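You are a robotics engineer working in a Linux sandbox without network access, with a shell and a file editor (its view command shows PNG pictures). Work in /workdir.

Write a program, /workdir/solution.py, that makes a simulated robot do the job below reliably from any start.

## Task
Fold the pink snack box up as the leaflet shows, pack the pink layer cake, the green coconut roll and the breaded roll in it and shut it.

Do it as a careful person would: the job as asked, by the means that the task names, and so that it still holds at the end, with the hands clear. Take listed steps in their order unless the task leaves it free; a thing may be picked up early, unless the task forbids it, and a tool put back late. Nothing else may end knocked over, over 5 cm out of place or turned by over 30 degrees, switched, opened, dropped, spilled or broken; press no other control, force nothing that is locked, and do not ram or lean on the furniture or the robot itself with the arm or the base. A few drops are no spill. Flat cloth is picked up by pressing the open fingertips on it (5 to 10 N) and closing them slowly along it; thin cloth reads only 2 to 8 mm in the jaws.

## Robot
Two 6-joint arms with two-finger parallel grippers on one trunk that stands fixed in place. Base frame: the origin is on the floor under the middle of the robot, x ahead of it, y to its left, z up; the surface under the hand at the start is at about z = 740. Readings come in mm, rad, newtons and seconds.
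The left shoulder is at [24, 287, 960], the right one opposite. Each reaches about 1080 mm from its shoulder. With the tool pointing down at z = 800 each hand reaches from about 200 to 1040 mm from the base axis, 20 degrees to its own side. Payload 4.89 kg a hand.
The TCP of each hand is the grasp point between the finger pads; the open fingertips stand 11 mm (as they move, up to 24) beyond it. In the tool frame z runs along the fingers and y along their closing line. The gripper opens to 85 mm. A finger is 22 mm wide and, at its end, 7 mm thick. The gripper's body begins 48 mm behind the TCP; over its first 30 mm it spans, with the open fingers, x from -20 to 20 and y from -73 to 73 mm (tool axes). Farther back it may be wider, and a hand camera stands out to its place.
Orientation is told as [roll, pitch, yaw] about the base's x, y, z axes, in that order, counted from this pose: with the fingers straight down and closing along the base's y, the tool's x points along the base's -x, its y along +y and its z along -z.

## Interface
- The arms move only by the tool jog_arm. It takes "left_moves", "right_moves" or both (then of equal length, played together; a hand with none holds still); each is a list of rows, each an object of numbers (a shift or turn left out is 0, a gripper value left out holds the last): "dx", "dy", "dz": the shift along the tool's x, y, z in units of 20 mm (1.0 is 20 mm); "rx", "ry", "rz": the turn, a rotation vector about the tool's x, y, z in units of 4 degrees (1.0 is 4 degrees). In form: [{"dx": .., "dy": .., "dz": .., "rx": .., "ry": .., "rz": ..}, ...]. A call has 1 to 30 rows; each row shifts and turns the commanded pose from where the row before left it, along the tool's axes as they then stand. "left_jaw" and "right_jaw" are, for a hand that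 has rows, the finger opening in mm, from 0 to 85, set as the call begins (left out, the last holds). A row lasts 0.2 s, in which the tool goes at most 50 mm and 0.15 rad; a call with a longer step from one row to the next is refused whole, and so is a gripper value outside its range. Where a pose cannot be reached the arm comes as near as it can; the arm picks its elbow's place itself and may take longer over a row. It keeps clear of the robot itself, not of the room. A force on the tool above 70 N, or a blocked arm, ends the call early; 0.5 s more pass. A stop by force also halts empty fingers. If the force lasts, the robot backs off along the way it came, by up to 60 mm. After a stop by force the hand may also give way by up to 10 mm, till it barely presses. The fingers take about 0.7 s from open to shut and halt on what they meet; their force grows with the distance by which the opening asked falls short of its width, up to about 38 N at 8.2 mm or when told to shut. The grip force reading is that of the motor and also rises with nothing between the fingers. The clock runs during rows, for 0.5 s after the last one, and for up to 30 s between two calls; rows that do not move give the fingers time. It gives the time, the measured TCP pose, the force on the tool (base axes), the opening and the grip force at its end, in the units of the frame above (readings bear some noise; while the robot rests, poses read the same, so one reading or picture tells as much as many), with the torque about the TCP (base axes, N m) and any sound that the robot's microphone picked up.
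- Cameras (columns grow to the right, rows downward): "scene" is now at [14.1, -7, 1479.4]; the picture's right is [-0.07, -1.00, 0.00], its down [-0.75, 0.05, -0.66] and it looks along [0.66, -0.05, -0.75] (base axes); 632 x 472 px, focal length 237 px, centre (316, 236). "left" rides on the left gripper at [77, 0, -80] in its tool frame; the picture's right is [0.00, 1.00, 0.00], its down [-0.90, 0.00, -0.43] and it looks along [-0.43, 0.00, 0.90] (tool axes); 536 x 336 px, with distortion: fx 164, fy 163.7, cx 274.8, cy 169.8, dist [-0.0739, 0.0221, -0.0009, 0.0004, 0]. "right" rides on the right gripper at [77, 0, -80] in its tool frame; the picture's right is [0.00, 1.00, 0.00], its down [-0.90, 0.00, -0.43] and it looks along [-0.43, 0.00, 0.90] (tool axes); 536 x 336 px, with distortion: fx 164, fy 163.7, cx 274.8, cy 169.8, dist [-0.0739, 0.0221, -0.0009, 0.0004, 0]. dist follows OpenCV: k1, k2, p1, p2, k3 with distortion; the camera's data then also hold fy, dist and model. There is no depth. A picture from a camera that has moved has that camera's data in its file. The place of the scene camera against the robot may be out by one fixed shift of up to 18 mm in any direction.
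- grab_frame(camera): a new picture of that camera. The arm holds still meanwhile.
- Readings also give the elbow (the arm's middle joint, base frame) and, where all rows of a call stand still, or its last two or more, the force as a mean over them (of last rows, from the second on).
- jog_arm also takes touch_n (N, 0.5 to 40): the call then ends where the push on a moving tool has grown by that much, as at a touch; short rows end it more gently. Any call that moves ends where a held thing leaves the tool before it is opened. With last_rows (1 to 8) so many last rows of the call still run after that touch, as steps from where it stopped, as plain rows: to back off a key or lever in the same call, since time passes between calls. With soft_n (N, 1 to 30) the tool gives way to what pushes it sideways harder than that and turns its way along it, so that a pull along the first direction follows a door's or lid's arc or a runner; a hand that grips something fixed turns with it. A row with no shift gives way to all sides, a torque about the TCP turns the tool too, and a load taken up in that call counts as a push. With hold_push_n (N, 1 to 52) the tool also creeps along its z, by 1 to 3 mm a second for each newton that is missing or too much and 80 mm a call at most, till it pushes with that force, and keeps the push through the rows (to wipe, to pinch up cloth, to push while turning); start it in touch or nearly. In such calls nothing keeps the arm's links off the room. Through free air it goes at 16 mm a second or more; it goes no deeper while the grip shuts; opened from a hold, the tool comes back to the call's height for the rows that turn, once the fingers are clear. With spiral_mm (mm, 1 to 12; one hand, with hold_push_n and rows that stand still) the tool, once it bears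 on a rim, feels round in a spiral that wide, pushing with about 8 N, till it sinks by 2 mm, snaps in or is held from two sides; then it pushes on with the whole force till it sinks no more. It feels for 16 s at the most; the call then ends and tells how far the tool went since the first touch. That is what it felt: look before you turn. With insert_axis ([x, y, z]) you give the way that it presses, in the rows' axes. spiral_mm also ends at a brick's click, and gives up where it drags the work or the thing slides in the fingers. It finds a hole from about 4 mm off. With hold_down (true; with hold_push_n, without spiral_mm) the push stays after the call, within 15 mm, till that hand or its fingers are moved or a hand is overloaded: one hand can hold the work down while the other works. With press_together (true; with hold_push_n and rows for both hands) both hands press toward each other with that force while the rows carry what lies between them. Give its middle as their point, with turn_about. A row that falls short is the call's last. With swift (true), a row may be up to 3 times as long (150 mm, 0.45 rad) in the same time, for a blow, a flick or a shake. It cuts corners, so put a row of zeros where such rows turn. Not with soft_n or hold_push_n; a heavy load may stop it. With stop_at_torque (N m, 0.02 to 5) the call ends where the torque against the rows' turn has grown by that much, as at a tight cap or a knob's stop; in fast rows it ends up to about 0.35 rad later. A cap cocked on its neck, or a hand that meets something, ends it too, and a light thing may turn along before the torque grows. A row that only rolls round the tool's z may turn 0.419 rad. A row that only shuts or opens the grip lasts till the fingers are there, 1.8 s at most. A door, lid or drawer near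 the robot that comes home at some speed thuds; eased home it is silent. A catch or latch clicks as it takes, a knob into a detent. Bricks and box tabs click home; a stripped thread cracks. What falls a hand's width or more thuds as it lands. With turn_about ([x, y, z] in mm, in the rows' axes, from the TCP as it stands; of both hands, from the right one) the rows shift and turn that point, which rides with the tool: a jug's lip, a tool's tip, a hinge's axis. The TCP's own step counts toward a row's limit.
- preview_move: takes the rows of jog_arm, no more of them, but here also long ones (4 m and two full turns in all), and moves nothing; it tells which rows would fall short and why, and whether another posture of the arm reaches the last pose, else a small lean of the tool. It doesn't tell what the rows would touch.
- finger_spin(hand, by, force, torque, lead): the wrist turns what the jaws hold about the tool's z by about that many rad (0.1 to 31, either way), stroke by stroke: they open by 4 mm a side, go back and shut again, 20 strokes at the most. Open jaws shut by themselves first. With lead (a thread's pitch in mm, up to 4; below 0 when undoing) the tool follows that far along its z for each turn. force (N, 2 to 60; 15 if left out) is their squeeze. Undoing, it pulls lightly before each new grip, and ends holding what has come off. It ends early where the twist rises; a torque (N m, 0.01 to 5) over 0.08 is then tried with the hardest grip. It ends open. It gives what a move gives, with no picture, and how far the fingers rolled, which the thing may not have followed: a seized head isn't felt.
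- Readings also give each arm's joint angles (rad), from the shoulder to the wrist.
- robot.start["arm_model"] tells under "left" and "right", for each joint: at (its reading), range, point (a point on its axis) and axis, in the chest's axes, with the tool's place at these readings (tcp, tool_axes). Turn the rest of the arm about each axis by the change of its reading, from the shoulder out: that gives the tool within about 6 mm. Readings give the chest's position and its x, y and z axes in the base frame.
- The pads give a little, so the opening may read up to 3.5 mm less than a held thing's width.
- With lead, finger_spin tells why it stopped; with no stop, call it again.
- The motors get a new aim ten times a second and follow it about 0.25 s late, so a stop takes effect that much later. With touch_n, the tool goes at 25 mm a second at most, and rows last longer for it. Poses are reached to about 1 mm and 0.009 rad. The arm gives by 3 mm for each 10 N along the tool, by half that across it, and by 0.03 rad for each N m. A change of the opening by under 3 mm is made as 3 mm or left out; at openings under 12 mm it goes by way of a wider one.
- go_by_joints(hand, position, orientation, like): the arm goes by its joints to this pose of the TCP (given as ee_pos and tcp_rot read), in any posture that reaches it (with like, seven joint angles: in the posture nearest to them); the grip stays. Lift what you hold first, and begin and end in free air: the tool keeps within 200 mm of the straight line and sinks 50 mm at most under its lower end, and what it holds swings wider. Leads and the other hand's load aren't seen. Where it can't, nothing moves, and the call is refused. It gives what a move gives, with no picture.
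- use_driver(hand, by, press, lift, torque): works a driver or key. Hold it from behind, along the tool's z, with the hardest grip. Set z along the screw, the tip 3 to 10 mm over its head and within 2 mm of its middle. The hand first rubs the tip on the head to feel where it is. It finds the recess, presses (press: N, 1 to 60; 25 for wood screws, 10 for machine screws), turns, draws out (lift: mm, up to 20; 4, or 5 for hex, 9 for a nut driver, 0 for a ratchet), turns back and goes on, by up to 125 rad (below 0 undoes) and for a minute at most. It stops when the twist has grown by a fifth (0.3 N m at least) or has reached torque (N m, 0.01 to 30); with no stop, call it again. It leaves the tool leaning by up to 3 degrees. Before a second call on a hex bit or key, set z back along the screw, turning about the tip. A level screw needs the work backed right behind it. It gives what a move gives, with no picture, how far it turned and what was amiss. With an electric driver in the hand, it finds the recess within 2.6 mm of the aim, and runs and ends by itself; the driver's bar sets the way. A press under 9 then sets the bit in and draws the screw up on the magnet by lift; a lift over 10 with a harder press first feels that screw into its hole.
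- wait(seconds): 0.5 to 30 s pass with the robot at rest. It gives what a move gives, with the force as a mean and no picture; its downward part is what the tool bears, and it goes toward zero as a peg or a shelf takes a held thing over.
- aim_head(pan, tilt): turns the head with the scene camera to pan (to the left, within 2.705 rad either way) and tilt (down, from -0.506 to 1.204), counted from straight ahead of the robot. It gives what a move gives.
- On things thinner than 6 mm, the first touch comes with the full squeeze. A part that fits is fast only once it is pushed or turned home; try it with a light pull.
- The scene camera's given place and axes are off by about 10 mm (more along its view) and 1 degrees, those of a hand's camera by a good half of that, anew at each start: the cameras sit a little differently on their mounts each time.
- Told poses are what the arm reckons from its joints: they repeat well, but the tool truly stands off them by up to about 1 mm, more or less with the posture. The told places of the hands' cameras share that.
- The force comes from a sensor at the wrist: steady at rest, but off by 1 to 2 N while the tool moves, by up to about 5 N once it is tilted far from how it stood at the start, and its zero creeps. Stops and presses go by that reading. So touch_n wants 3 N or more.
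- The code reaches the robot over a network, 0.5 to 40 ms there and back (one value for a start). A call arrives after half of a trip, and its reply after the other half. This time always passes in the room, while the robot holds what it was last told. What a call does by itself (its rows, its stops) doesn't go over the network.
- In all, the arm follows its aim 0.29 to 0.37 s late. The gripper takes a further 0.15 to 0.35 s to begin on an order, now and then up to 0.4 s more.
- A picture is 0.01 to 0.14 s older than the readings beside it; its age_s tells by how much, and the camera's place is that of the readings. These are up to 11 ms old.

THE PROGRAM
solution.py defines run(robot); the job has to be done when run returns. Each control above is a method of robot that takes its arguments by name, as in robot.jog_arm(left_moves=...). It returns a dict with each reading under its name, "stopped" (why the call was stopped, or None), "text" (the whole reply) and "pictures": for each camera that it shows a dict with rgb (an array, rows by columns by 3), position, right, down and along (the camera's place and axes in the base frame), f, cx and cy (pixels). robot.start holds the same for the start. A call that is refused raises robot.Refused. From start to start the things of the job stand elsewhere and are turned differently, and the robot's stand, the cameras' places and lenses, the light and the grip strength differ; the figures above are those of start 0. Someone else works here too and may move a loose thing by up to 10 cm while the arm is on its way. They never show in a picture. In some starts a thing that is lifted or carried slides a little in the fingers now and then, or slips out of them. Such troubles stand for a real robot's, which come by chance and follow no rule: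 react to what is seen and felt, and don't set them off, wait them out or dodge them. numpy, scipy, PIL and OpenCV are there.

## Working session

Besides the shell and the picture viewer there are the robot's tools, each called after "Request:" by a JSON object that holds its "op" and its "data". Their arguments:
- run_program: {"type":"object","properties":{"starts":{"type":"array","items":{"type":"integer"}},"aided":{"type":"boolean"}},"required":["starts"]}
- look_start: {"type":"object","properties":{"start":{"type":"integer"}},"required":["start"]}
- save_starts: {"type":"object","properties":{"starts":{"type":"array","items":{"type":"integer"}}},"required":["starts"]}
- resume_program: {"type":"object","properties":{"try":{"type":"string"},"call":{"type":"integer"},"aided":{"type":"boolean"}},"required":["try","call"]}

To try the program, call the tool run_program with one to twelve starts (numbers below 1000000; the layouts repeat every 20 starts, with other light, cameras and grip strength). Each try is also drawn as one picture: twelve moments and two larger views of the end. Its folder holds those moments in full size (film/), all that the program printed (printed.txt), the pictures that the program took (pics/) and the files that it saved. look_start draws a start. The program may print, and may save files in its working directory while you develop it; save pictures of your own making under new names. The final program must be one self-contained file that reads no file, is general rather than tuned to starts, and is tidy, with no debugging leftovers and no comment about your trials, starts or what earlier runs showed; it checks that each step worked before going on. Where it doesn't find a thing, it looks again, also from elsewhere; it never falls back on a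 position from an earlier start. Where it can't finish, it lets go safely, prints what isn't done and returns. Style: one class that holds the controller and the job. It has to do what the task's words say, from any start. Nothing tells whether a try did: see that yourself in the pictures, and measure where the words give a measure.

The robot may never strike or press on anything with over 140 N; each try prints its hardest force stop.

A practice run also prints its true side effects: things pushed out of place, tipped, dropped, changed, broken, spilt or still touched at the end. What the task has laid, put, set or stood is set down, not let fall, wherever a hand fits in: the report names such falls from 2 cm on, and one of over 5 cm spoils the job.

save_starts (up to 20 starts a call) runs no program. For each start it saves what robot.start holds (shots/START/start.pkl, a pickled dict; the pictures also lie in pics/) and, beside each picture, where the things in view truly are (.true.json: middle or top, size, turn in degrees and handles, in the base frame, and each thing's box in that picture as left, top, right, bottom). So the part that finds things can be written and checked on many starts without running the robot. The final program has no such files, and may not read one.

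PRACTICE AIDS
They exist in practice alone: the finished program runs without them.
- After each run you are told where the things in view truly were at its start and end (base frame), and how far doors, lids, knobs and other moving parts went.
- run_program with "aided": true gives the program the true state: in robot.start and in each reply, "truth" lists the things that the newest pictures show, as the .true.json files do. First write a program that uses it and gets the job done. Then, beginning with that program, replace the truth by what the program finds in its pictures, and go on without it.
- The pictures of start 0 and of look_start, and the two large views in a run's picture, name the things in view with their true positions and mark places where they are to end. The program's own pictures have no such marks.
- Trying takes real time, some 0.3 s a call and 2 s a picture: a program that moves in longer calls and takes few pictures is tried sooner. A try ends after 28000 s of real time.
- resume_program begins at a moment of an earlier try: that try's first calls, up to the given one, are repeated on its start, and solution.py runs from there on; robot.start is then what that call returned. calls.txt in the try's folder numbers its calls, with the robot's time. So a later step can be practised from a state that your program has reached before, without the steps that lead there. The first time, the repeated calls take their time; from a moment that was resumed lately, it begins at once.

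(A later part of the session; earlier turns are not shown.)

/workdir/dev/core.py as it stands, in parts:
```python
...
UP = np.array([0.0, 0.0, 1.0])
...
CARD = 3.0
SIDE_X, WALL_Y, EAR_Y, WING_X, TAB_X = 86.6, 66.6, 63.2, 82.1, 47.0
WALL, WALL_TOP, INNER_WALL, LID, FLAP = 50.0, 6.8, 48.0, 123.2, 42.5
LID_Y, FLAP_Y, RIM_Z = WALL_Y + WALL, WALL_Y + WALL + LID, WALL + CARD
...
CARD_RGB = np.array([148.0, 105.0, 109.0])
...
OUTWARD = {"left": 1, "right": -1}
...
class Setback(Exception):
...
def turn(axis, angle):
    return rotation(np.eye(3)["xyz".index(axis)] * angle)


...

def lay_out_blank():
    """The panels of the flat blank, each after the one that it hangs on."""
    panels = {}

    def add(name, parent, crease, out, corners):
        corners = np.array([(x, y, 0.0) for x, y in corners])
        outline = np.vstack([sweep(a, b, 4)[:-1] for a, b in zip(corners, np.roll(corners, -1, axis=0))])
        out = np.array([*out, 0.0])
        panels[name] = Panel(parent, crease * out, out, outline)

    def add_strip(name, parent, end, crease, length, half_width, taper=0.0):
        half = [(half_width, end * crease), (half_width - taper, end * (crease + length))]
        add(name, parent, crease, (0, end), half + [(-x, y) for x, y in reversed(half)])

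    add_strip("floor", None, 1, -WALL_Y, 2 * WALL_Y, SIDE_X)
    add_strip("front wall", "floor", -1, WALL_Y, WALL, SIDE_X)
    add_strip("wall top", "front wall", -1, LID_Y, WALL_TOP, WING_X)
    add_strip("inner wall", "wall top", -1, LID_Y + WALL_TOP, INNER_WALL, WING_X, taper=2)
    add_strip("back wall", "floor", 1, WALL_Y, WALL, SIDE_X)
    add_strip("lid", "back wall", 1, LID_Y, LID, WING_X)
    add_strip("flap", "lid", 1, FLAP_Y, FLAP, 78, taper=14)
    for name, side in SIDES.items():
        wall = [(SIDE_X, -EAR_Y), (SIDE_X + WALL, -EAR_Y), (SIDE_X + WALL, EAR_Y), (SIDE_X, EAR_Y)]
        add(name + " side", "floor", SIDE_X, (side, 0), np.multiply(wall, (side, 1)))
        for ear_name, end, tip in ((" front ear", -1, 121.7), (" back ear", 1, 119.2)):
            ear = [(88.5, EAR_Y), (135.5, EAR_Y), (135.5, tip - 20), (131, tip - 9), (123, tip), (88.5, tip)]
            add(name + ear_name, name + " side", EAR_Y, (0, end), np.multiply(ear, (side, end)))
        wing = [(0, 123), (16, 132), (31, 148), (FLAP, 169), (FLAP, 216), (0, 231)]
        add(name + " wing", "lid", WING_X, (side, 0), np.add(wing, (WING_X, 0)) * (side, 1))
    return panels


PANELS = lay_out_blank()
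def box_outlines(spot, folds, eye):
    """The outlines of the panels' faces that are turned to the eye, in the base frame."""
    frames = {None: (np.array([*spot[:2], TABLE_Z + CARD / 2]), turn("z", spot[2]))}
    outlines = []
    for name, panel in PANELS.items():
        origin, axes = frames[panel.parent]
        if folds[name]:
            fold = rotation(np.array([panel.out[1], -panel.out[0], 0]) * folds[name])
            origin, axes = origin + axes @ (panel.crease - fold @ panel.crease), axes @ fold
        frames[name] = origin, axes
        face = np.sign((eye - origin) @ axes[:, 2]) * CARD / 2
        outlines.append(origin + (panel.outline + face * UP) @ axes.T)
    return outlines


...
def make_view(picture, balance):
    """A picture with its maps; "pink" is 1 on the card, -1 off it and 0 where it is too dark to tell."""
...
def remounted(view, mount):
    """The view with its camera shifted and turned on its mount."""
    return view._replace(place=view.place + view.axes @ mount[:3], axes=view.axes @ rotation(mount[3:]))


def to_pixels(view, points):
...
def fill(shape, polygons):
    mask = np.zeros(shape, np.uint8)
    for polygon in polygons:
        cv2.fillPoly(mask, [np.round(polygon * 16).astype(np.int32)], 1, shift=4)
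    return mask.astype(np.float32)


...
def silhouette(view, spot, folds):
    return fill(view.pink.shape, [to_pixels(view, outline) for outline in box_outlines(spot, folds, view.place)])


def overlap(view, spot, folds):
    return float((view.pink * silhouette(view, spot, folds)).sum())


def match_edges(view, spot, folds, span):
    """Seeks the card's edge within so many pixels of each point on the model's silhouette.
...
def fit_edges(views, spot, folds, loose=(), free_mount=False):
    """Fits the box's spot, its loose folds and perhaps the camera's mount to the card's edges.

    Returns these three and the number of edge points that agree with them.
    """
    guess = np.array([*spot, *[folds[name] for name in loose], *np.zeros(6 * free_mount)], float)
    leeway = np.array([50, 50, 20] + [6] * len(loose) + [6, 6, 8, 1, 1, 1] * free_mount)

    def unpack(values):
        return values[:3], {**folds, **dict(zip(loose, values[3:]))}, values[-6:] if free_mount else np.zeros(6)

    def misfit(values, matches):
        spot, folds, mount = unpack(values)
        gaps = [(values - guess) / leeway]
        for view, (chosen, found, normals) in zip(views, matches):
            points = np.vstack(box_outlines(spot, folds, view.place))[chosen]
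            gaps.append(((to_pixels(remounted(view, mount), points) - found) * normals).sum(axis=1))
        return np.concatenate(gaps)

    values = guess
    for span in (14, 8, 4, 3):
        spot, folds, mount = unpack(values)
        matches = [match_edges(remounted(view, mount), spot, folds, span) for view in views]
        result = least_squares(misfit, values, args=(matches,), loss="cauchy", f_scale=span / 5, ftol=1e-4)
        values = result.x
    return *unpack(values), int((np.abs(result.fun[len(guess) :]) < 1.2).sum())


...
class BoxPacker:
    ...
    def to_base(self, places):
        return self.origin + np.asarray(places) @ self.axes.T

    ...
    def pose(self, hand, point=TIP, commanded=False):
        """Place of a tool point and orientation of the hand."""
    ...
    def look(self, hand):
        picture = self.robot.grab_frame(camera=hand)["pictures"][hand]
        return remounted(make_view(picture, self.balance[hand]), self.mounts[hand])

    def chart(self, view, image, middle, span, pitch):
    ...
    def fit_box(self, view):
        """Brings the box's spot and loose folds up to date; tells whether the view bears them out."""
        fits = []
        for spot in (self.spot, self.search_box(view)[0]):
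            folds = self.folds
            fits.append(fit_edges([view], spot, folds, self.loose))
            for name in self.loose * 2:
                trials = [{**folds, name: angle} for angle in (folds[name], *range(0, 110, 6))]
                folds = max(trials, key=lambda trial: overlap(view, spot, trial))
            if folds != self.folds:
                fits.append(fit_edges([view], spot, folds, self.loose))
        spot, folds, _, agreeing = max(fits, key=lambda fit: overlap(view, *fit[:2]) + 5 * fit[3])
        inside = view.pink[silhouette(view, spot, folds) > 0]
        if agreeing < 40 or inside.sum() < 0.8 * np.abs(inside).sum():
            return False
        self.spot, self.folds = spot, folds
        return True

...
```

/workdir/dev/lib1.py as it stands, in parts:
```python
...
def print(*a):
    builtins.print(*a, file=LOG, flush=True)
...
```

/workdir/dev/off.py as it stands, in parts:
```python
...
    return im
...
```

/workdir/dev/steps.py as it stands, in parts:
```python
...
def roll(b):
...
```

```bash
        self.travel("left", (0, 280, 15), across("left", 35), TOE)
        self.move("left", (0, 222, 15), point=TOE, step=8, touch_n=12)
        lift = [on_lid(wall, lid, LID) - flank for wall, lid in ((0, 22), (0, 32), (10, 35), (20, 35))]
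        swing = [on_lid(wall, 36, 98) for wall in sweep(30, 90, 12)]
        self.move("left", *lift, *swing, point=TOE, step=5, pressing=True)
        self.wait(5)
        self.log("up", "left", TOE)
        back = [on_lid(wall, lid, 98) for wall, lid in ((75, 34), (60, 28), (48, 22), (36, 16))]
        self.move("left", *back, (0, 250, 110), point=TOE, step=8)
        self.check_fold("left", "back wall", 25)
        self.loose = ()
        self.let_go()

    # ------------------------------------------------------------------ packing

    def set_jaw(self, opening):
        self.jog(right_moves=[{}], right_jaw=float(opening))

    def grip_gently(self, width):
        """Closes a millimetre at a time till the snack is felt: any tighter and it keeps a dent."""
        for opening in range(width - 1, width - 14, -1):
            self.set_jaw(opening)
            for _ in range(4):
                if self.state["right_gripper_width"] > opening + 0.45:
                    self.set_jaw(opening + 5)
                    self.set_jaw(opening)
            squeezes = []
            for _ in range(4):
                self.wait(0.5)
                squeezes.append(self.state["right_finger_force"])
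            self.say("grip", opening, self.state["right_gripper_width"], squeezes)
            if np.mean(squeezes) > 0.3:
                return
            self.set_jaw(opening + 4)
        raise Setback("the fingers met nothing")

    def held_offset(self, view, snack):
        """Where the snack sits from the fingertips, if it is between them."""
        tips, axes = self.pose("right")
        found = self.spot_snack(view, snack, tips + 8 * UP, 25)
        if found and abs((found[0] - tips) @ axes[:, 1]) < 5 and self.state["right_finger_force"] > 0.1:
            return (found[0] - tips) * (1, 1, 0)
        return None

    def pick_up(self, snack):
        """Takes the snack across its middle; returns the pose in which it was taken."""
        place, angle = self.find_snack(snack)
        for _ in range(4):
            by_box = np.all(np.abs(place[:2]) < (SIDE_X + 40, WALL_Y + 20))
            over, axes = (*place[:2], 85 if by_box else 38), turn("z", angle) @ across("right")
            self.travel("right", over, axes, jaw=snack.width + (10 if by_box else 22), height=over[2])
            aimed = place
            place, angle = self.spot_snack(self.look("right"), snack, (*place[:2], 16), 40) or self.find_snack(snack)
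            if np.linalg.norm((place - aimed)[:2]) < 6:
                break
        else:
            raise Setback(f"the {snack.name} does not keep its place")
        grasp = (*place[:2], 8), turn("z", angle) @ across("right")
        self.move("right", ((*place[:2], over[2] - 4), grasp[1]), grasp, step=4, touch_n=4)
        self.grip_gently(snack.width)
        return grasp

    def set_down(self, place, axes):
        self.move("right", ((*place[:2], self.pose("right")[0][2]), axes), step=15)
        try:
            self.move("right", (*place[:2], 8), step=5, touch_n=5)
        except Setback:
            if self.pose("right")[0][2] > 18:
                raise
        self.log("down", "right")
        self.set_jaw(self.state["right_gripper_width"] + 7)
        self.move("right", (*place[:2], 70), step=12)

    def lay_in(self, snack, slot):
        """Carries the held snack low to the box, over its front wall and down to its place."""
        here = self.pose("right")[0]
        self.move("right", (*here[:2], 20), (*here[:2], 36), step=6)
        if here[1] < -125:
            self.move("right", ((slot[0], -125, 36), across("right")), step=18)
        self.move("right", (*self.pose("right")[0][:2], 68), ((*slot[:2], 68), across("right")), step=18)
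        view = self.look("right")
        if not self.fit_box(view):
            raise Setback("the box is not under the hand")
        offset = self.held_offset(view, snack)
        self.say("offset", offset)
        if offset is None:
            raise Setback(f"the {snack.name} is not in the fingers")
        self.set_down(slot - offset, across("right"))

    def check_packed(self, *snacks):
        self.travel("right", (0, 20, 100), across("right"), jaw=85)
        view = self.look("right")
        self.fit_box(view)
        for snack in snacks:
            place, angle = self.spot_snack(view, snack, (0, 0, 16), 70) or self.find_snack(snack)
            extent = np.abs(turn("z", angle)) @ (snack.width / 2, snack.length / 2, 0)
            if np.any((np.abs(place - (0, 4, 0)) + extent)[:2] > (76, 53)):
                raise Setback(f"the {snack.name} does not lie well inside the box")

    def pack(self, snack, x):
        self.locate("right")
        grasp = self.pick_up(snack)
        taken_at = self.to_base(grasp[0]), self.axes @ grasp[1]
        try:
            self.lay_in(snack, np.array([x, 5.0, 0.0]))
        except Setback:
            self.snack_places[snack] = self.to_base(self.pose("right")[0])
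            if self.held_offset(self.look("right"), snack) is None:
                self.set_jaw(snack.width + 8)
            else:
                self.move("right", (*self.pose("right")[0][:2], 68), step=12)
                self.set_down(self.to_box(taken_at[0]), self.axes.T @ taken_at[1])
            raise
        self.check_packed(snack)

    # ------------------------------------------------------------------ shutting

    def shut_lid(self):
        """The left hand lowers the lid while the right one tucks its flap in behind the front wall."""
        self.hold_rim(35, 15)
        self.expect({"back wall": 89, "lid": 91, "flap": 88})
        self.travel("left", on_lid(32, 14, 60) + (0, 90, 0), across("left", 35), TOE, height=130)
        swing = ((38, 18, 60), (50, 23, 60), (62, 28, 55), (74, 33, 50), (88, 38, 50), (88, 48, 50), (88, 57, 50))
        self.move("left", *[on_lid(*stage) for stage in swing], point=TOE, step=5, pressing=True)
        self.log("swung", "left", TOE)
        self.holder = "left"
        self.move("right", self.pose("right")[0], self.pose("right")[0] + (0, -10, 5), step=4)
        self.move("right", (0, -105, 58), ((0, -105, 56), across("right")), point=TOE, step=10)
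        self.move("left", on_lid(88, 75, 28), point=HEEL, step=3, pressing=True)
        self.log("low", "left", HEEL)
        self.move("right", (0, -53, 56), point=TOE, step=3, pressing=True)
        self.log("push", "right", TOE)
        self.move("right", (0, -53, 49), point=TOE, step=3, pressing=True)
        self.move("left", *[on_lid(85, lid, 28) for lid in (80, 88, 96)], point=HEEL, step=1, pressing=True)
        self.log("shut", "left", HEEL)
        self.move("right", (0, -53, 55), (0, -80, 56), point=TOE, step=3)
        self.wait(4)
        self.log("free", "left", HEEL)
        self.ease_off("left")
        self.check_fold("right", "lid", 75)
        self.stand_by("right")
        self.travel("left", (0, -25, RIM_Z + 25), across("left", 20), HEEL)
        self.move("left", (0, -25, RIM_Z - 2), point=HEEL, step=3, pressing=True)
        self.wait(6)
        self.log("press", "left", HEEL)
        self.let_go()
        self.wait(10)
        self.check_fold("right", "lid", 83)

    # ------------------------------------------------------------------ the job

    def attempt(self, step, *arguments):
        """Does a step, beginning it afresh after each setback."""
        for self.setbacks in range(5):
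            try:
                if self.setbacks:
                    self.let_go()
                return step(*arguments)
            except Setback as setback:
                self.say("SETBACK", step.__name__, setback)
                if self.setbacks == 4:
                    raise setback

    def fold_box(self):
        self.attempt(self.survey)
        for side in ("far", "near"):
            self.attempt(self.fold_side, side)
        for side in ("near", "far"):
            self.attempt(self.fold_front_ear, side)
        self.attempt(self.fold_front_wall)
        self.attempt(self.lock_front_wall)
        for step in (self.fold_back_ear, self.fold_wing):
            for side in ("near", "far"):
                self.attempt(step, side)
        for step in (self.fold_flap, self.lift_lid, self.raise_back_wall):
            self.attempt(step)

    def pack_snacks(self):
        row = sorted(SNACKS, key=lambda snack: self.snack_places[snack][0])
        for snack in SNACKS:
            self.attempt(self.pack, snack, 49.0 * (row.index(snack) - 1))
        self.attempt(self.check_packed, *SNACKS)

    def shut_box(self):
        self.attempt(self.shut_lid)

    def run(self):
        stages = {"folding the box": self.fold_box, "packing it": self.pack_snacks, "shutting it": self.shut_box}
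        for done, stage in enumerate(stages.values()):
            try:
                stage()
            except Setback as setback:
                print(f"Not done: {', '.join(list(stages)[done:])} ({setback}).")
                try:
                    self.let_go()
                except Setback as stop:
                    print(f"The hands could not be cleared ({stop}).")
                return
        print("The box is folded, packed and shut.")


def run(robot):
    BoxPacker(robot).run()
E
cat > dev/off.py <<'E'
import sys,pickle,glob,time,numpy as np,cv2
sys.path.insert(0,'/workdir/dev')
from core import *
np.set_printoptions(precision=1,suppress=True,linewidth=200)
def L(f): return pickle.load(open(f,'rb'))
def draw(view,spot,folds,k=2):
    im=cv2.resize(np.clip(view.rgb,0,255).astype(np.uint8),None,fx=k,fy=k,interpolation=cv2.INTER_CUBIC)
    for o in box_outlines(spot,folds,view.place):
        cv2.polylines(im,[np.round((to_pixels(view,o)*k+(k-1)/2)*16).astype(np.int32)],True,(0,255,255),1,cv2.LINE_AA,4)
    c,f,n=match_edges(view,spot,folds,3)
    for p in f: cv2.circle(im,tuple(np.round(p*k+(k-1)/2).astype(int).tolist()),1,(255,255,0),-1)
    return im
def mont(ims,cols,out='/workdir/v/a.png'):
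    ims=list(ims)
    while len(ims)%cols: ims.append(ims[0]*0)
    cv2.imwrite(out,np.vstack([np.hstack(ims[i:i+cols]) for i in range(0,len(ims),cols)])[:,:,::-1])
TN={n:'pink snack box '+n.replace('near','left').replace('far','right').replace('wing','lid wing').replace('flap','lid flap') for n in PANELS}
def truth(d):
    T=d['truth']; b=T['pink snack box']
    return np.array([*b['centre'][:2],b['yaw']]),{n:(T[t]['now'] if t in T else 0.) for n,t in TN.items()}
class Rb: start={}
E
cat > /tmp/t.py <<'E'
import sys; sys.path.insert(0,'/workdir/dev')
from off import *
ims=[]
for run in ('050_start7','050_start2'):
    fs=sorted(glob.glob(f'runs/{run}/s0*.pkl'))
    for h,ff in (('left',fs[:4]),('right',fs[4:8])):
        D=[L(f) for f in ff]; ts,_=truth(D[0])
        b=BoxPacker(Rb); b.spot=np.array([620.,100,0])
        views=[make_view(d['pic'],np.ones(3)) for d in D]
        t=time.time(); spot,c=b.search_box(views[0]); t1=time.time()-t
        card=np.vstack([v.rgb[silhouette(v,spot,b.folds)*v.pink>.5] for v in views]); bal=CARD_RGB/np.median(card,0)
        views=[make_view(d['pic'],bal) for d in D]
        t=time.time(); s,_,m,n=fit_edges(views,spot,b.folds,free_mount=True)
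        print(run,h,ts,spot,round(c,2),s.round(2).tolist(),m.round(2).tolist(),n,bal.round(2).tolist(),round(t1,1),round(time.time()-t,1))
        for v in views: print('   ',fit_edges([remounted(v,m)],s,b.folds)[::3])
        if run=='050_start7': ims+=[draw(remounted(v,m),s,b.folds) for v in (views[0],views[3])]
mont(ims,2)
E
python3 /tmp/t.py
```

```text
050_start7 left [654. -95.   0.] [652. -96.   0.] 0.72 [654.27, -95.24, 0.06] [1.77, 3.79, -0.92, -0.06, 0.35, 0.3] 1115 [1.05, 1.08, 1.16] 0.2 0.3
    (array([654.5, -95.1,   0.2]), 270)
    (array([654.4, -95.5,   0.1]), 336)
    (array([654.1, -95.6,  -0. ]), 223)
    (array([654.2, -95.1,   0. ]), 280)
050_start7 right [654. -95.   0.] [ 652. -100.    0.] 0.69 [654.34, -96.37, -0.18] [-0.36, 1.27, 2.16, 0.01, -0.18, -0.09] 1106 [1.22, 1.26, 1.4] 0.2 0.2
    (array([654.4, -96.2,  -0.2]), 258)
    (array([654. , -96.7,  -0.2]), 336)
    (array([654.4, -96.9,  -0.1]), 222)
    (array([654.5, -96.1,  -0.2]), 303)
050_start2 left [656.  70. -11.] [648.  68. -12.] 0.83 [655.92, 70.68, -10.66] [2.3, -2.8, 8.15, 0.23, 0.59, -0.47] 1161 [0.96, 0.91, 0.92] 0.2 0.2
    (array([656. ,  70.8, -10.6]), 298)
    (array([655.8,  70.7, -10.7]), 341)
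    (array([655.9,  70.8, -10.7]), 244)
    (array([655.9,  70.7, -10.7]), 269)
050_start2 right [656.  70. -11.] [656.  68. -12.] 0.76 [654.85, 69.54, -10.91] [-1.28, -3.2, 10.01, 0.04, 0.77, -0.16] 1139 [1.0, 1.01, 1.02] 0.2 0.2
    (array([654.9,  69.8, -11. ]), 295)
    (array([654.3,  69.5, -10.9]), 333)
    (array([654.9,  69.1, -10.9]), 221)
    (array([655. ,  69.9, -10.9]), 294)
```

View /workdir/v/a.png

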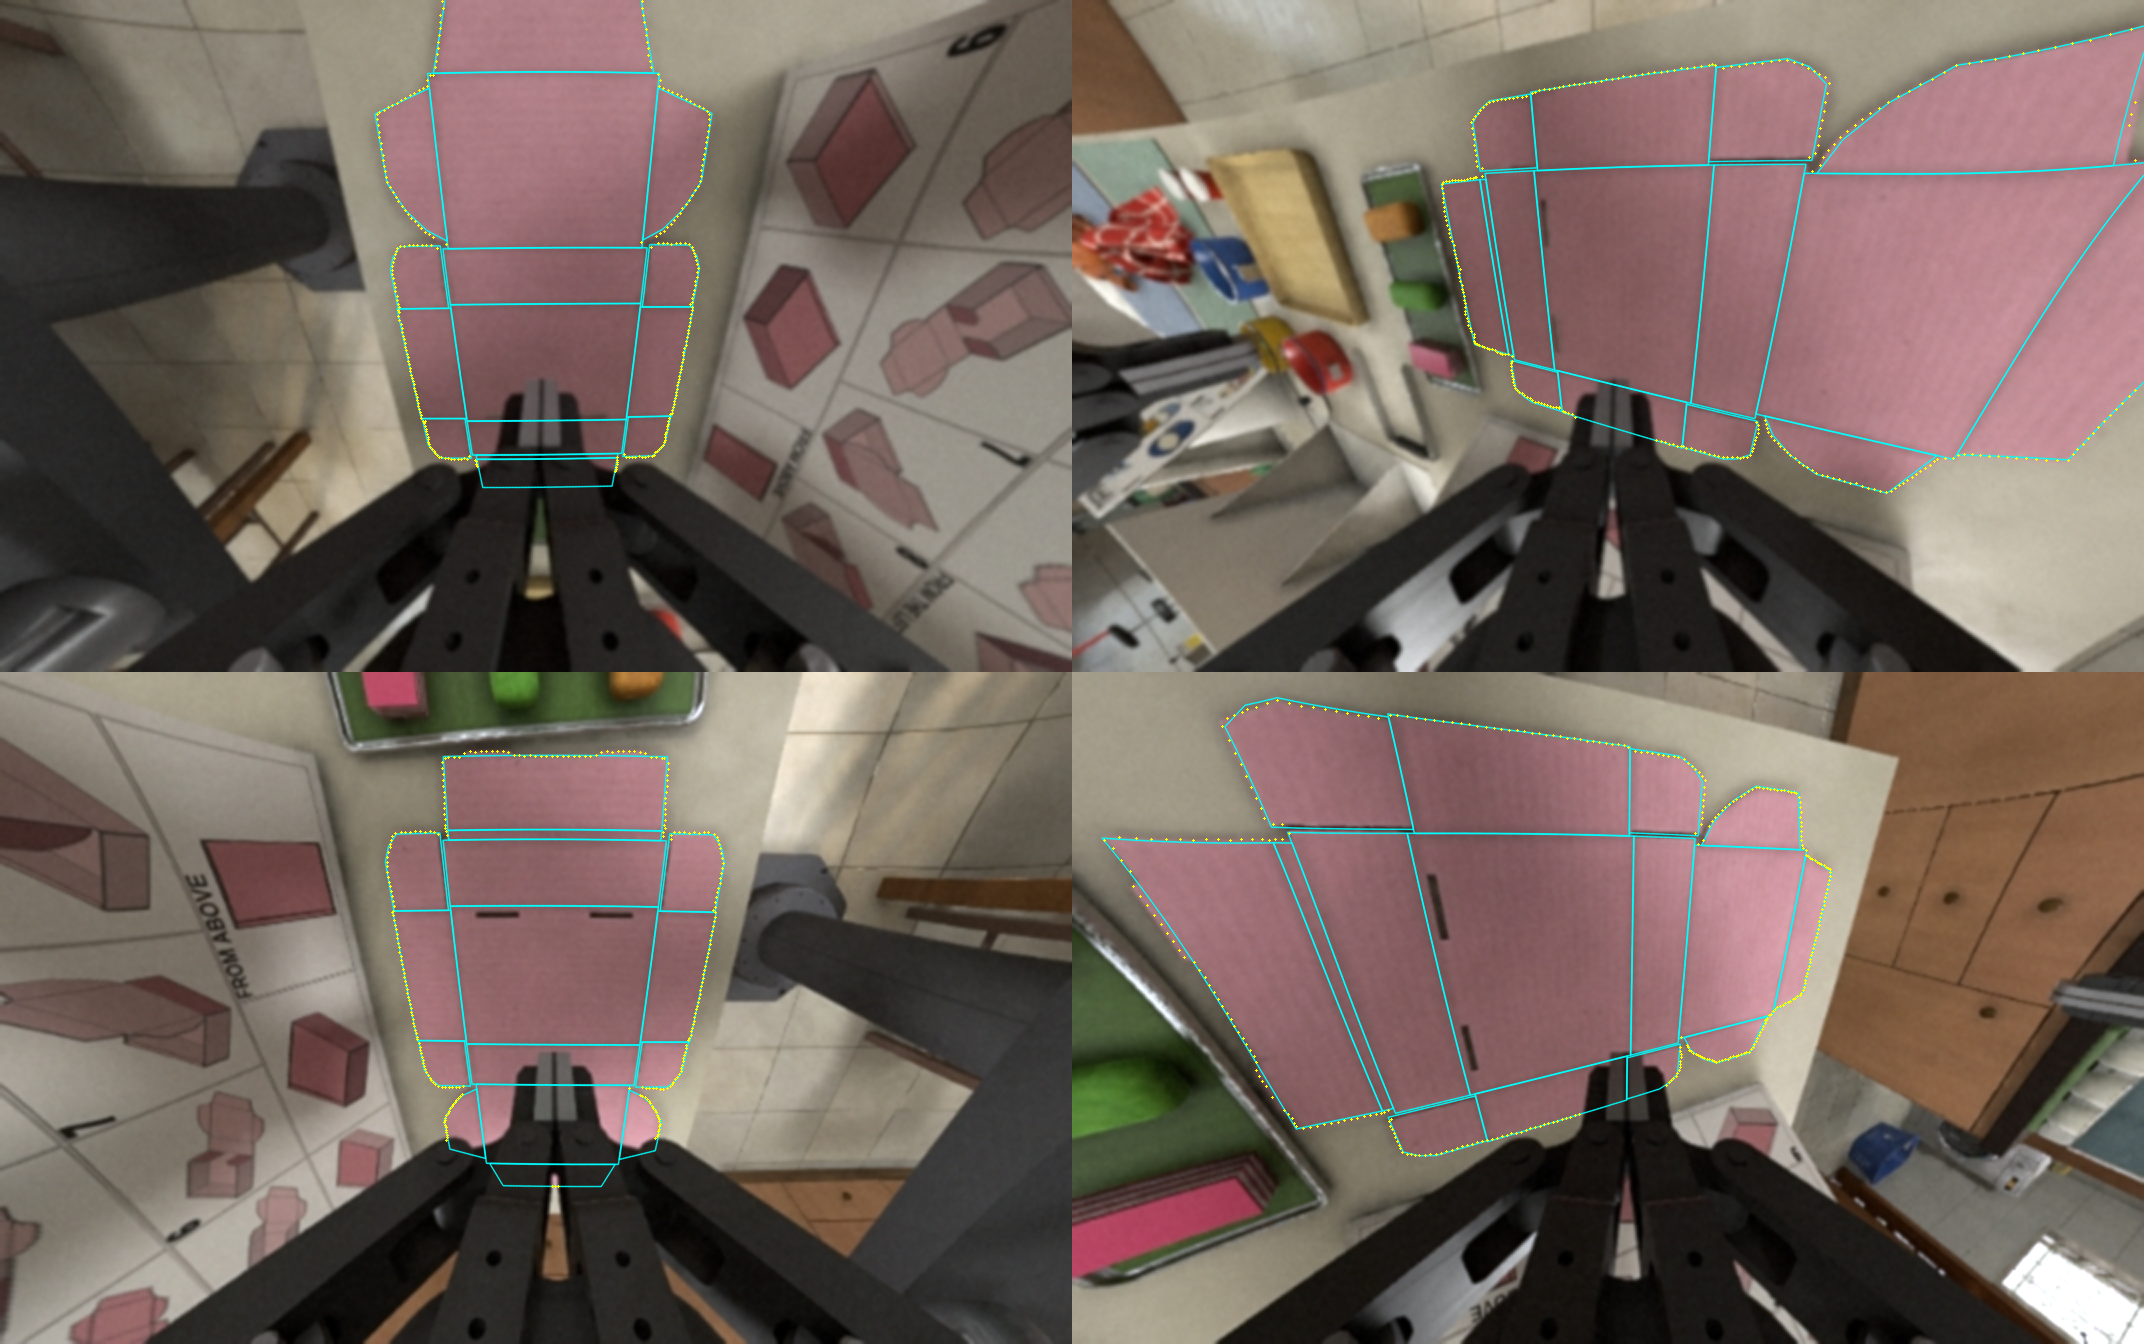

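```bash
cd /workdir; cat > /tmp/t.py <<'E'
import sys; sys.path.insert(0,'/workdir/dev')
from off import *
flat=np.vstack([p.outline for p in PANELS.values()]); names=sum([[n]*len(p.outline) for n,p in PANELS.items()],[])
tang=np.vstack([np.roll(p.outline,-1,0)-p.outline for p in PANELS.values()]); tang/=np.linalg.norm(tang,axis=1)[:,None]
acc={}; cal={}
for run in ('050_start7','050_start2'):
    fs=sorted(glob.glob(f'runs/{run}/s0*.pkl'))
    for h,ff in (('left',fs[:4]),('right',fs[4:8])):
        D=[L(f) for f in ff]; ts,fo=truth(D[0])
        views=[make_view(d['pic'],np.ones(3)) for d in D]
        card=np.vstack([v.rgb[silhouette(v,ts,fo)*v.pink>.5] for v in views]); bal=CARD_RGB/np.median(card,0)
        views=[make_view(d['pic'],bal) for d in D]
        s,_,m,n=fit_edges(views,ts,fo,free_mount=True); cal[run,h]=bal,m; print(s.round(2).tolist(),m,n)
        for v in views:
            v=remounted(v,m); c,f,nn=match_edges(v,s,fo,4); P=np.vstack(box_outlines(s,fo,v.place))[c]
            N=np.cross(tang[c],UP); p=to_pixels(v,P); g=((to_pixels(v,P+N@turn('z',s[2]).T)-p)*nn).sum(1)
            r=((f-p)*nn).sum(1)/np.abs(g)
            for i,ri,gi,Ni in zip(c,r,g,N):
                if abs(gi)>.45:
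                    Ni=Ni*np.sign(gi); acc.setdefault((names[i].replace('near ','').replace('far ',''),int(round(np.degrees(np.arctan2(Ni[1],Ni[0]*np.sign(flat[i,0]+1e-6)))))),[]).append(ri)
pickle.dump(cal,open('/tmp/cal.pkl','wb'))
for k,v in sorted(acc.items()):
    if len(v)>25: print(k,len(v),np.percentile(v,[20,50,80]))
E
python3 /tmp/t.py
```

```text
[654.28, -95.25, 0.07] [ 1.7  3.8 -0.9 -0.1  0.3  0.3] 1115
[654.34, -96.34, -0.18] [-0.4  1.3  2.2  0.  -0.2 -0.1] 1105
[655.92, 70.67, -10.66] [ 2.3 -2.8  8.1  0.2  0.6 -0.5] 1160
[654.85, 69.52, -10.9] [-1.2 -3.3 10.   0.   0.8 -0.2] 1139
('back ear', 0) 195 [-1.  -0.8 -0.4]
('back ear', 22) 64 [-1.2 -0.6 -0.1]
('back ear', 42) 86 [-0.6  0.4  1.3]
('back ear', 90) 187 [1.  1.4 2.3]
('flap', 18) 150 [-0.1  0.4  1.1]
('front ear', -90) 157 [0.7 1.  1.3]
('front ear', -42) 72 [-0.8  0.1  0.9]
('front ear', -22) 54 [-1.  -0.8 -0.5]
('front ear', 0) 188 [-1.  -0.7 -0.5]
('inner wall', -90) 165 [-0.6 -0.2  2.4]
('inner wall', -2) 163 [1.  1.3 1.6]
('lid', 0) 38 [0.1 0.7 1.1]
('side', 0) 751 [-0.2  0.   0.3]
('wing', -61) 75 [0.9 1.5 2.2]
('wing', -43) 126 [0.7 1.1 1.7]
('wing', -29) 128 [-0.7 -0.2  0.1]
('wing', 0) 231 [-0.8 -0.4 -0.1]
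('wing', 71) 130 [0.3 1.3 1.9]
```

```bash
cd /workdir; python3 - <<'E'
s=open('dev/core.py').read()
s=s.replace('''    def add_strip(name, parent, end, crease, length, half_width, taper=0.0):
        half = [(half_width, end * crease), (half_width - taper, end * (crease + length))]
        add(name, parent, crease, (0, end), half + [(-x, y) for x, y in reversed(half)])
''','''    def add_strip(name, parent, end, crease, length, half_width, taper=0.0, tab=()):
        half = [(half_width, crease)] + [(x, crease + length + y) for x, y in ((half_width - taper, 0), *tab)]
        add(name, parent, crease, (0, end), np.multiply(half + [(-x, y) for x, y in reversed(half)], (1, end)))
''')
s=s.replace('''    add_strip("inner wall", "wall top", -1, LID_Y + WALL_TOP, INNER_WALL, WING_X, taper=2)''','''    tab = (TAB_X + 18, 0), (TAB_X + 16, CARD), (TAB_X - 16, CARD), (TAB_X - 18, 0)
    add_strip("inner wall", "wall top", -1, LID_Y + WALL_TOP, INNER_WALL, WING_X, tab=tab)''')
s=s.replace('-1, 121.7), (" back ear", 1, 119.2)','-1, 122.7), (" back ear", 1, 120.8)').replace('(135.5, EAR_Y), (135.5, tip - 20), (131, tip - 9), (123, tip)','(134.8, EAR_Y), (134.8, tip - 21), (130.5, tip - 10), (122, tip)')
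s=s.replace('[(0, 123), (16, 132), (31, 148), (FLAP, 169), (FLAP, 216), (0, 231)]','[(0, 121.5), (16.5, 130.5), (31, 147.5), (FLAP, 169), (FLAP, 217), (0, 233)]')
open('dev/core.py','w').write(s)
E
python3 /tmp/t.py | tr '\n' ';'; cat > /tmp/u.py <<'E'
import sys; sys.path.insert(0,'/workdir/dev')
from off import *
cal=L('/tmp/cal.pkl'); ims=[]
for run in ('050_start7','050_start2'):
    fs=sorted(glob.glob(f'runs/{run}/s0*.pkl'))
    for i,loose in ((13,('far side',)),(15,('far side',)),(19,('far side','far front ear')),(21,('front wall','wall top','inner wall')),(22,('near back ear',)),(24,('near back ear',)),(26,('flap','far wing')),(30,('lid',)),(32,('lid','back wall')),(33,()),(37,())):
        if i>len(fs): continue
        d=L(fs[i-1]); ts,fo=truth(d); bal,m=cal[run,d['cam']]; v=remounted(make_view(d['pic'],bal),m)
        b=BoxPacker(Rb); b.spot=ts+(30,-40,8); b.folds={**fo,**{n:(fo[n]+9 if fo[n]>5 else 89) for n in loose}}; b.loose=loose
        t=time.time(); ok=b.fit_box(v); ins=v.pink[silhouette(v,b.spot,b.folds)>0]
        print(i,ok,b.spot-ts,[(round(b.folds[n]),round(fo[n])) for n in loose],fit_edges([v],b.spot,b.folds,loose)[3],round(ins.sum()/abs(ins).sum(),2),round(time.time()-t,1))
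        if run=='050_start7' and i in (19,21,26,30,32,37): ims.append(draw(v,b.spot,b.folds)[100:600,200:900])
mont(ims,3)
E
echo; python3 /tmp/u.py
```

```text
[654.02, -95.57, -0.03] [ 2.5  3.1 -1.2 -0.1  0.2  0.4] 1158;[654.35, -95.91, -0.13] [-0.7  1.   2.1 -0.  -0.1 -0.1] 1197;[655.49, 70.38, -10.79] [ 3.4 -3.5  7.8  0.1  0.4 -0.4] 1206;[655.0, 70.02, -10.97] [-1.6 -3.3 10.   0.   0.8 -0.1] 1229;('back ear', 0) 216 [-0.3 -0.   0.2];('back ear', 21) 64 [-0.6 -0.1  0.1];('back ear', 40) 84 [-0.3  0.6  1.3];('back ear', 90) 187 [-0.3  0.1  0.3];('flap', 18) 152 [-0.1  0.4  1. ];('front ear', -90) 154 [0.1 0.4 0.7];('front ear', -40) 72 [-0.1  0.8  1.4];('front ear', -21) 54 [-0.3 -0.1  0.1];('front ear', 0) 183 [-0.2 -0.   0.2];('inner wall', -90) 167 [-0.3 -0.1  0.1];('inner wall', 0) 152 [-0.3  0.3  1.2];('lid', 0) 31 [0.3 0.6 1. ];('side', 0) 748 [-0.1  0.1  0.4];('wing', -61) 57 [-0.4  0.2  0.5];('wing', -40) 127 [-0.1  0.2  0.6];('wing', -28) 150 [-0.8 -0.5 -0.1];('wing', 0) 230 [-0.9 -0.5 -0.1];('wing', 69) 131 [-0.4  0.1  0.6];
13 True [ 1.1 -0.1 -0.1] [(0, 0)] 268 0.9 0.5
15 True [ 1.1 -0.1 -0.2] [(87, 87)] 274 0.89 0.5
19 True [ 0.5 -0.4 -0.6] [(87, 88), (98, 90)] 252 0.88 0.8
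21 False [ 30. -40.   8.] [(98, 90), (103, 94), (94, 86)] 291 0.06 1.1
22 True [ 0.  -1.3 -0.5] [(-22, -21)] 224 0.88 0.6
24 True [-0.2 -1.3 -0.6] [(13, 95)] 220 0.84 0.6
26 True [ 0.2 -3.6 -0. ] [(59, 61), (94, 94)] 239 0.82 0.7
30 False [ 30. -40.   8.] [(24, 15)] 112 0.34 0.6
32 False [ 30. -40.   8.] [(28, 19), (56, 47)] 51 0.64 1.0
33 False [ 30. -40.   8.] [] 221 0.11 0.7
37 False [ 30. -40.   8.] [] 26 -0.03 0.6
13 True [-0.9 -0.4  0.1] [(0, 0)] 305 0.9 0.6
15 True [ 0.1 -0.2 -0.1] [(86, 87)] 300 0.91 0.6
19 True [-0.8 -0.4 -0.2] [(86, 87), (98, 89)] 294 0.89 0.7
21 True [-0.6 -1.2 -0.2] [(86, 89), (101, 93), (86, 86)] 318 0.82 0.9
22 True [ 0.3 -0.5  0.1] [(-22, -21)] 239 0.87 0.6
24 True [-0.3 -0.5 -0.1] [(13, 95)] 212 0.84 0.6
26 True [ 0.  -2.7  0.1] [(214, 61), (94, 95)] 259 0.82 0.7
30 False [ 30. -40.   8.] [(27, 18)] 137 0.28 0.6
32 False [ 30. -40.   8.] [(32, 23), (53, 44)] 59 0.75 1.1
33 True [ 0.2 -1.9 -0.3] [] 237 0.82 0.6
37 True [-0.6 -0.1 -0.1] [] 43 0.98 0.5
```

View /workdir/v/a.png

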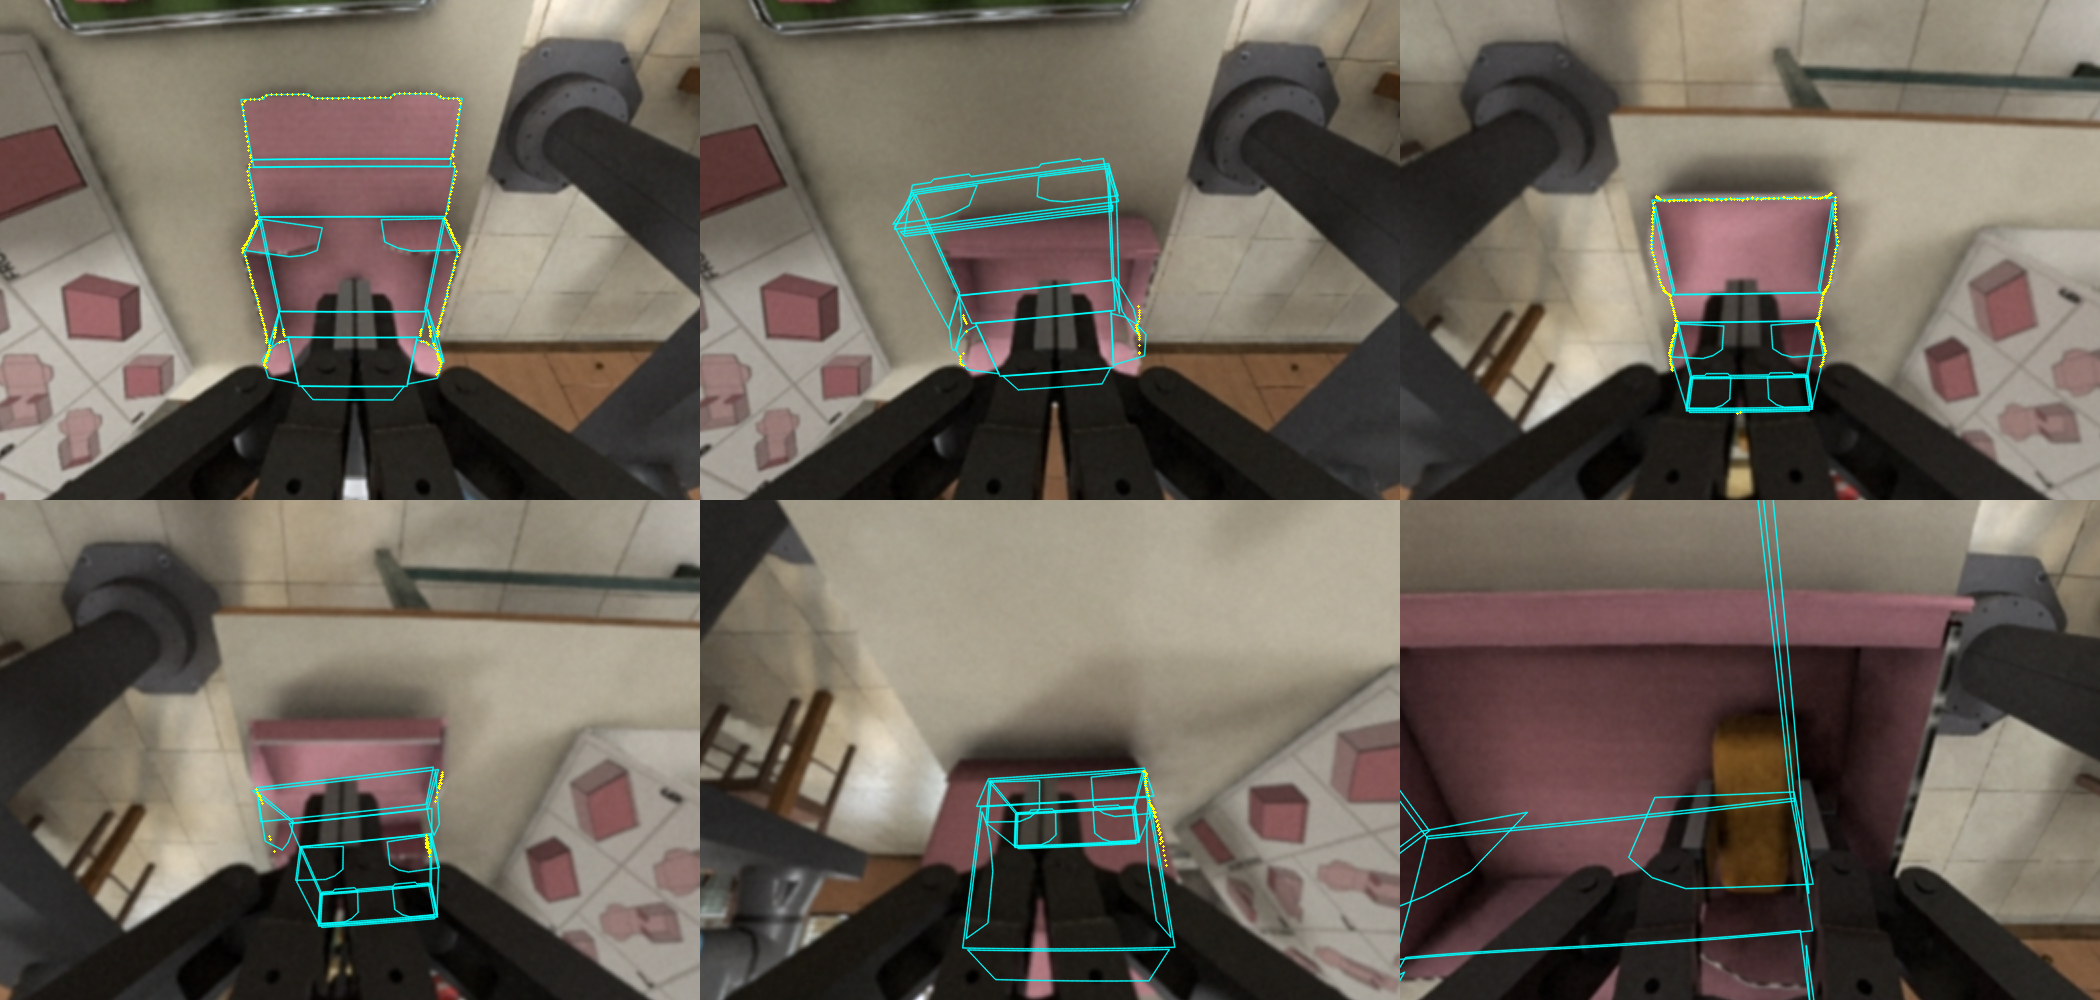

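```bash
cd /workdir; python3 - <<'E'
s=open('dev/core.py').read()
def rep(a,b):
    global s
    assert s.count(a)==1,(s.count(a),a)
    s=s.replace(a,b)
rep('''        face = np.sign((eye - origin) @ axes[:, 2]) * CARD / 2
        outlines.append(origin + (panel.outline + face * UP) @ axes.T)
''','''        face = panel.outline + CARD / 2 * UP
        if (eye - origin) @ axes[:, 2] < 0:  # the outer face, which reaches round the crease
            on_crease = np.abs((face - panel.crease) @ panel.out)[:, None] < 0.1
            face = face - CARD * UP - on_crease * panel.out * CARD * folds[name] / 180
        outlines.append(origin + face @ axes.T)
''')
rep('''        picture = self.robot.grab_frame(camera=hand)["pictures"][hand]
        return remounted(make_view(picture, self.balance[hand]), self.mounts[hand])
''','''        """A new view from a hand's camera, in which nothing is concluded where fingers may be."""
        picture = self.robot.grab_frame(camera=hand)["pictures"][hand]
        view = remounted(make_view(picture, self.balance[hand]), self.mounts[hand])
        hulls = []
        for owner in OUTWARD:
            tcp, axes = self.pose(owner, np.zeros(3))
            for corners in finger_parts(self.state[owner + "_gripper_width"]):
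                pixels = to_pixels(view, self.to_base(tcp + corners @ axes.T))
                hulls.append(cv2.convexHull(pixels.astype(np.float32))[:, 0])
        return view._replace(pink=view.pink * (1 - fill(view.pink.shape, hulls)))
''')
rep('''def lay_out_blank():''','''def finger_parts(opening):
    """The corners, in the tool frame, of blocks that enclose the fingers and their links."""
    pad = opening / 2
    finger = (pad - 2, 26), (pad + 13, 26), (pad - 2, -30), (pad + 20, -30)
    link = (pad, -20), (pad + 24, -20), (0, -70), (75, -55), (75, -70)
    return [
        np.array([(x, side * y, z) for y, z in section for x in (-depth, depth)])
        for section, depth in ((finger, 13), (link, 20))
        for side in (-1, 1)
    ]


def lay_out_blank():''')
rep('[50, 50, 20] + [6] * len(loose)','[1.5, 1.5, 1] + [6] * len(loose)')
rep('''            for name in self.loose * 2:
                trials = [{**folds, name: angle} for angle in (folds[name], *range(0, 110, 6))]
                folds = max(trials, key=lambda trial: overlap(view, spot, trial))
            if folds != self.folds:
                fits.append(fit_edges([view], spot, folds, self.loose))
        spot, folds, _, agreeing = max(fits, key=lambda fit: overlap(view, *fit[:2]) + 5 * fit[3])
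''','''            for name in self.loose * 2:
                trials = [{**folds, name: angle} for angle in (folds[name], *range(0, 110, 6))]
                folds = max(trials, key=lambda trial: overlap(view, spot, trial))
            if folds != self.folds:
                fits.append(fit_edges([view], spot, folds, self.loose))
        merits = [overlap(view, spot, folds) + 2 * agreeing for spot, folds, _, agreeing in fits]
        merits[0] += 100  # what was expected stands unless something else is clearly better
        self.merits = merits
        spot, folds, _, agreeing = fits[np.argmax(merits)]
''')
open('dev/core.py','w').write(s)
E
cat >> dev/off.py <<'E'
def rig(d,bal,m):
    class R:
        start=d['state']
        def grab_frame(camera): return {'pictures':{camera:d['pic']}}
    b=BoxPacker(R); b.balance[d['cam']]=bal; b.mounts[d['cam']]=m
    return b,b.look(d['cam'])
E
sed -i "s/v=remounted(make_view(d\['pic'\],bal),m)/b,v=rig(d,bal,m)/; s/b=BoxPacker(Rb); b.spot=ts+(30,-40,8)/b.spot=ts+((30,-40,8) if len(sys.argv)>1 else (2,-2,1))/; s/round(time.time()-t,1))/np.array(b.merits)-max(b.merits))/; s/(33,())/(29,()),(33,())/" /tmp/u.py
sed -i 's/    for o in box_outlines(spot,folds,view.place):/    im[cv2.resize((view.pink==0).astype(np.uint8),None,fx=k,fy=k)>0,2]+=60\n&/' dev/off.py; python3 /tmp/u.py x | head -12;  python3 /tmp/u.py
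```

```text
13 True [ 1.1 -0.1 -0.1] [(0, 0)] 211 0.98 [-5005.6 -5082.1  -197.9     0. ]
15 True [ 1.  -0.2 -0.2] [(87, 87)] 218 0.99 [-4145.4 -5968.7     0.      0. ]
19 True [ 0.4 -0.3 -0.5] [(87, 88), (25, 90)] 191 0.99 [-3095.7 -3961.5    -2.8     0. ]
21 True [ 0.5 -1.5 -0.4] [(86, 90), (102, 94), (84, 86)] 236 0.97 [-2903.4 -2723.4     0. ]
22 True [ 0.4 -1.2 -0.4] [(89, -21)] 167 0.98 [  0.  -97.  -54.2]
24 True [ 0.1 -1.3 -0.5] [(104, 95)] 166 0.98 [   0.  -101.3 -101.5]
26 True [ 0.5 -3.7 -0. ] [(60, 61), (94, 94)] 181 0.99 [  -41.9   -68.4     0.  -1665.9]
30 True [-0.2  1.5 -0.3] [(17, 15)] 137 0.96 [-2883.2     0.     -4.2    -2.5]
32 True [-0.6 -7.7 -1. ] [(23, 19), (40, 47)] 77 0.93 [-442.1    0.  -387.3 -578.2]
29 False [ 30. -40.   8.] [] 19 -0.17 [-6226.8     0. ]
33 True [ 1.5 -1.  -0.5] [] 156 0.93 [-5136.1     0. ]
37 False [ 30. -40.   8.] [] 1 -0.07 [-17340.3      0. ]
13 True [ 1.1 -0.2 -0.1] [(-360, 0)] 211 0.98 [   0.   -99.  -294.9  -98.6]
15 True [ 1.1 -0.2 -0.2] [(87, 87)] 218 0.99 [   0.  -100.5  -99.3 -101.9]
19 True [ 0.4 -0.2 -0.5] [(87, 88), (98, 90)] 191 0.99 [  0.  -97.  -99.3 -93.4]
21 True [ 0.5 -1.5 -0.4] [(86, 90), (102, 94), (84, 86)] 234 0.97 [   0.  -189.6 -104.2 -101.4]
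22 True [ 0.6 -1.3 -0.3] [(-22, -21)] 187 0.98 [-122.3    0.  -228.3   -7.4]
24 True [ 0.2 -1.3 -0.5] [(104, 95)] 166 0.98 [  0.  -98.1 -96. ]
26 True [ 0.9 -4.1  0.2] [(-270, 61), (94, 94)] 183 0.99 [   0.  -104.8 -102.2 -102.3]
30 True [ 0.2  1.5 -0.2] [(17, 15)] 138 0.96 [   0.  -101.6 -100.6]
32 True [ 1.5 -2.   0.4] [(18, 19), (46, 47)] 71 0.92 [ -256.      0.  -3925.2  -495.8]
29 True [-1.1  0.9  0. ] [] 61 0.99 [   0.  -105.8]
33 True [ 1.4 -1.1 -0.3] [] 154 0.93 [  0.  -77.9]
37 True [ 0.3  0.1 -0.5] [] 108 0.89 [    0.  -8291.7]
13 True [-0.9 -0.4  0.1] [(0, 0)] 255 0.98 [-264.6   -4.5 -362.3    0. ]
15 True [ 0.1 -0.2 -0.1] [(86, 87)] 251 0.99 [   0.   -99.4 -100.1  -98. ]
19 True [-0.9 -0.3 -0.2] [(86, 87), (98, 89)] 211 0.98 [  0.  -51.7 -99.  -79.1]
21 True [-0.6 -1.4 -0.2] [(86, 89), (101, 93), (85, 86)] 245 0.94 [  0.  -94.8 -27.9 -86.5]
22 True [ 0.8 -0.5  0.2] [(-23, -21)] 211 0.99 [-211.4    0.  -311.4    0. ]
24 True [ 0.  -0.5 -0. ] [(104, 95)] 169 0.99 [   0.  -104.1 -100.  -104.1]
26 True [ 0.1 -2.5  0.1] [(59, 61), (-265, 95)] 207 0.99 [  0.  -90.7 -98.3 -91.6]
30 True [0.6 3.3 0.1] [(20, 18)] 176 0.96 [  0.  -95.9 -90.5 -92.3]
32 True [ 2.  -1.7  0.9] [(-338, 23), (42, 44)] 72 0.95 [    0.    -89.  -2043.6  -950.2]
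29 True [ 1.1  1.6 -0.4] [] 73 1.0 [-154.1    0. ]
33 True [ 0.3 -1.9 -0.4] [] 158 0.93 [  0. -86.]
37 True [-0.6 -0.1 -0.1] [] 67 1.0 [    0.  -8591.8]
```

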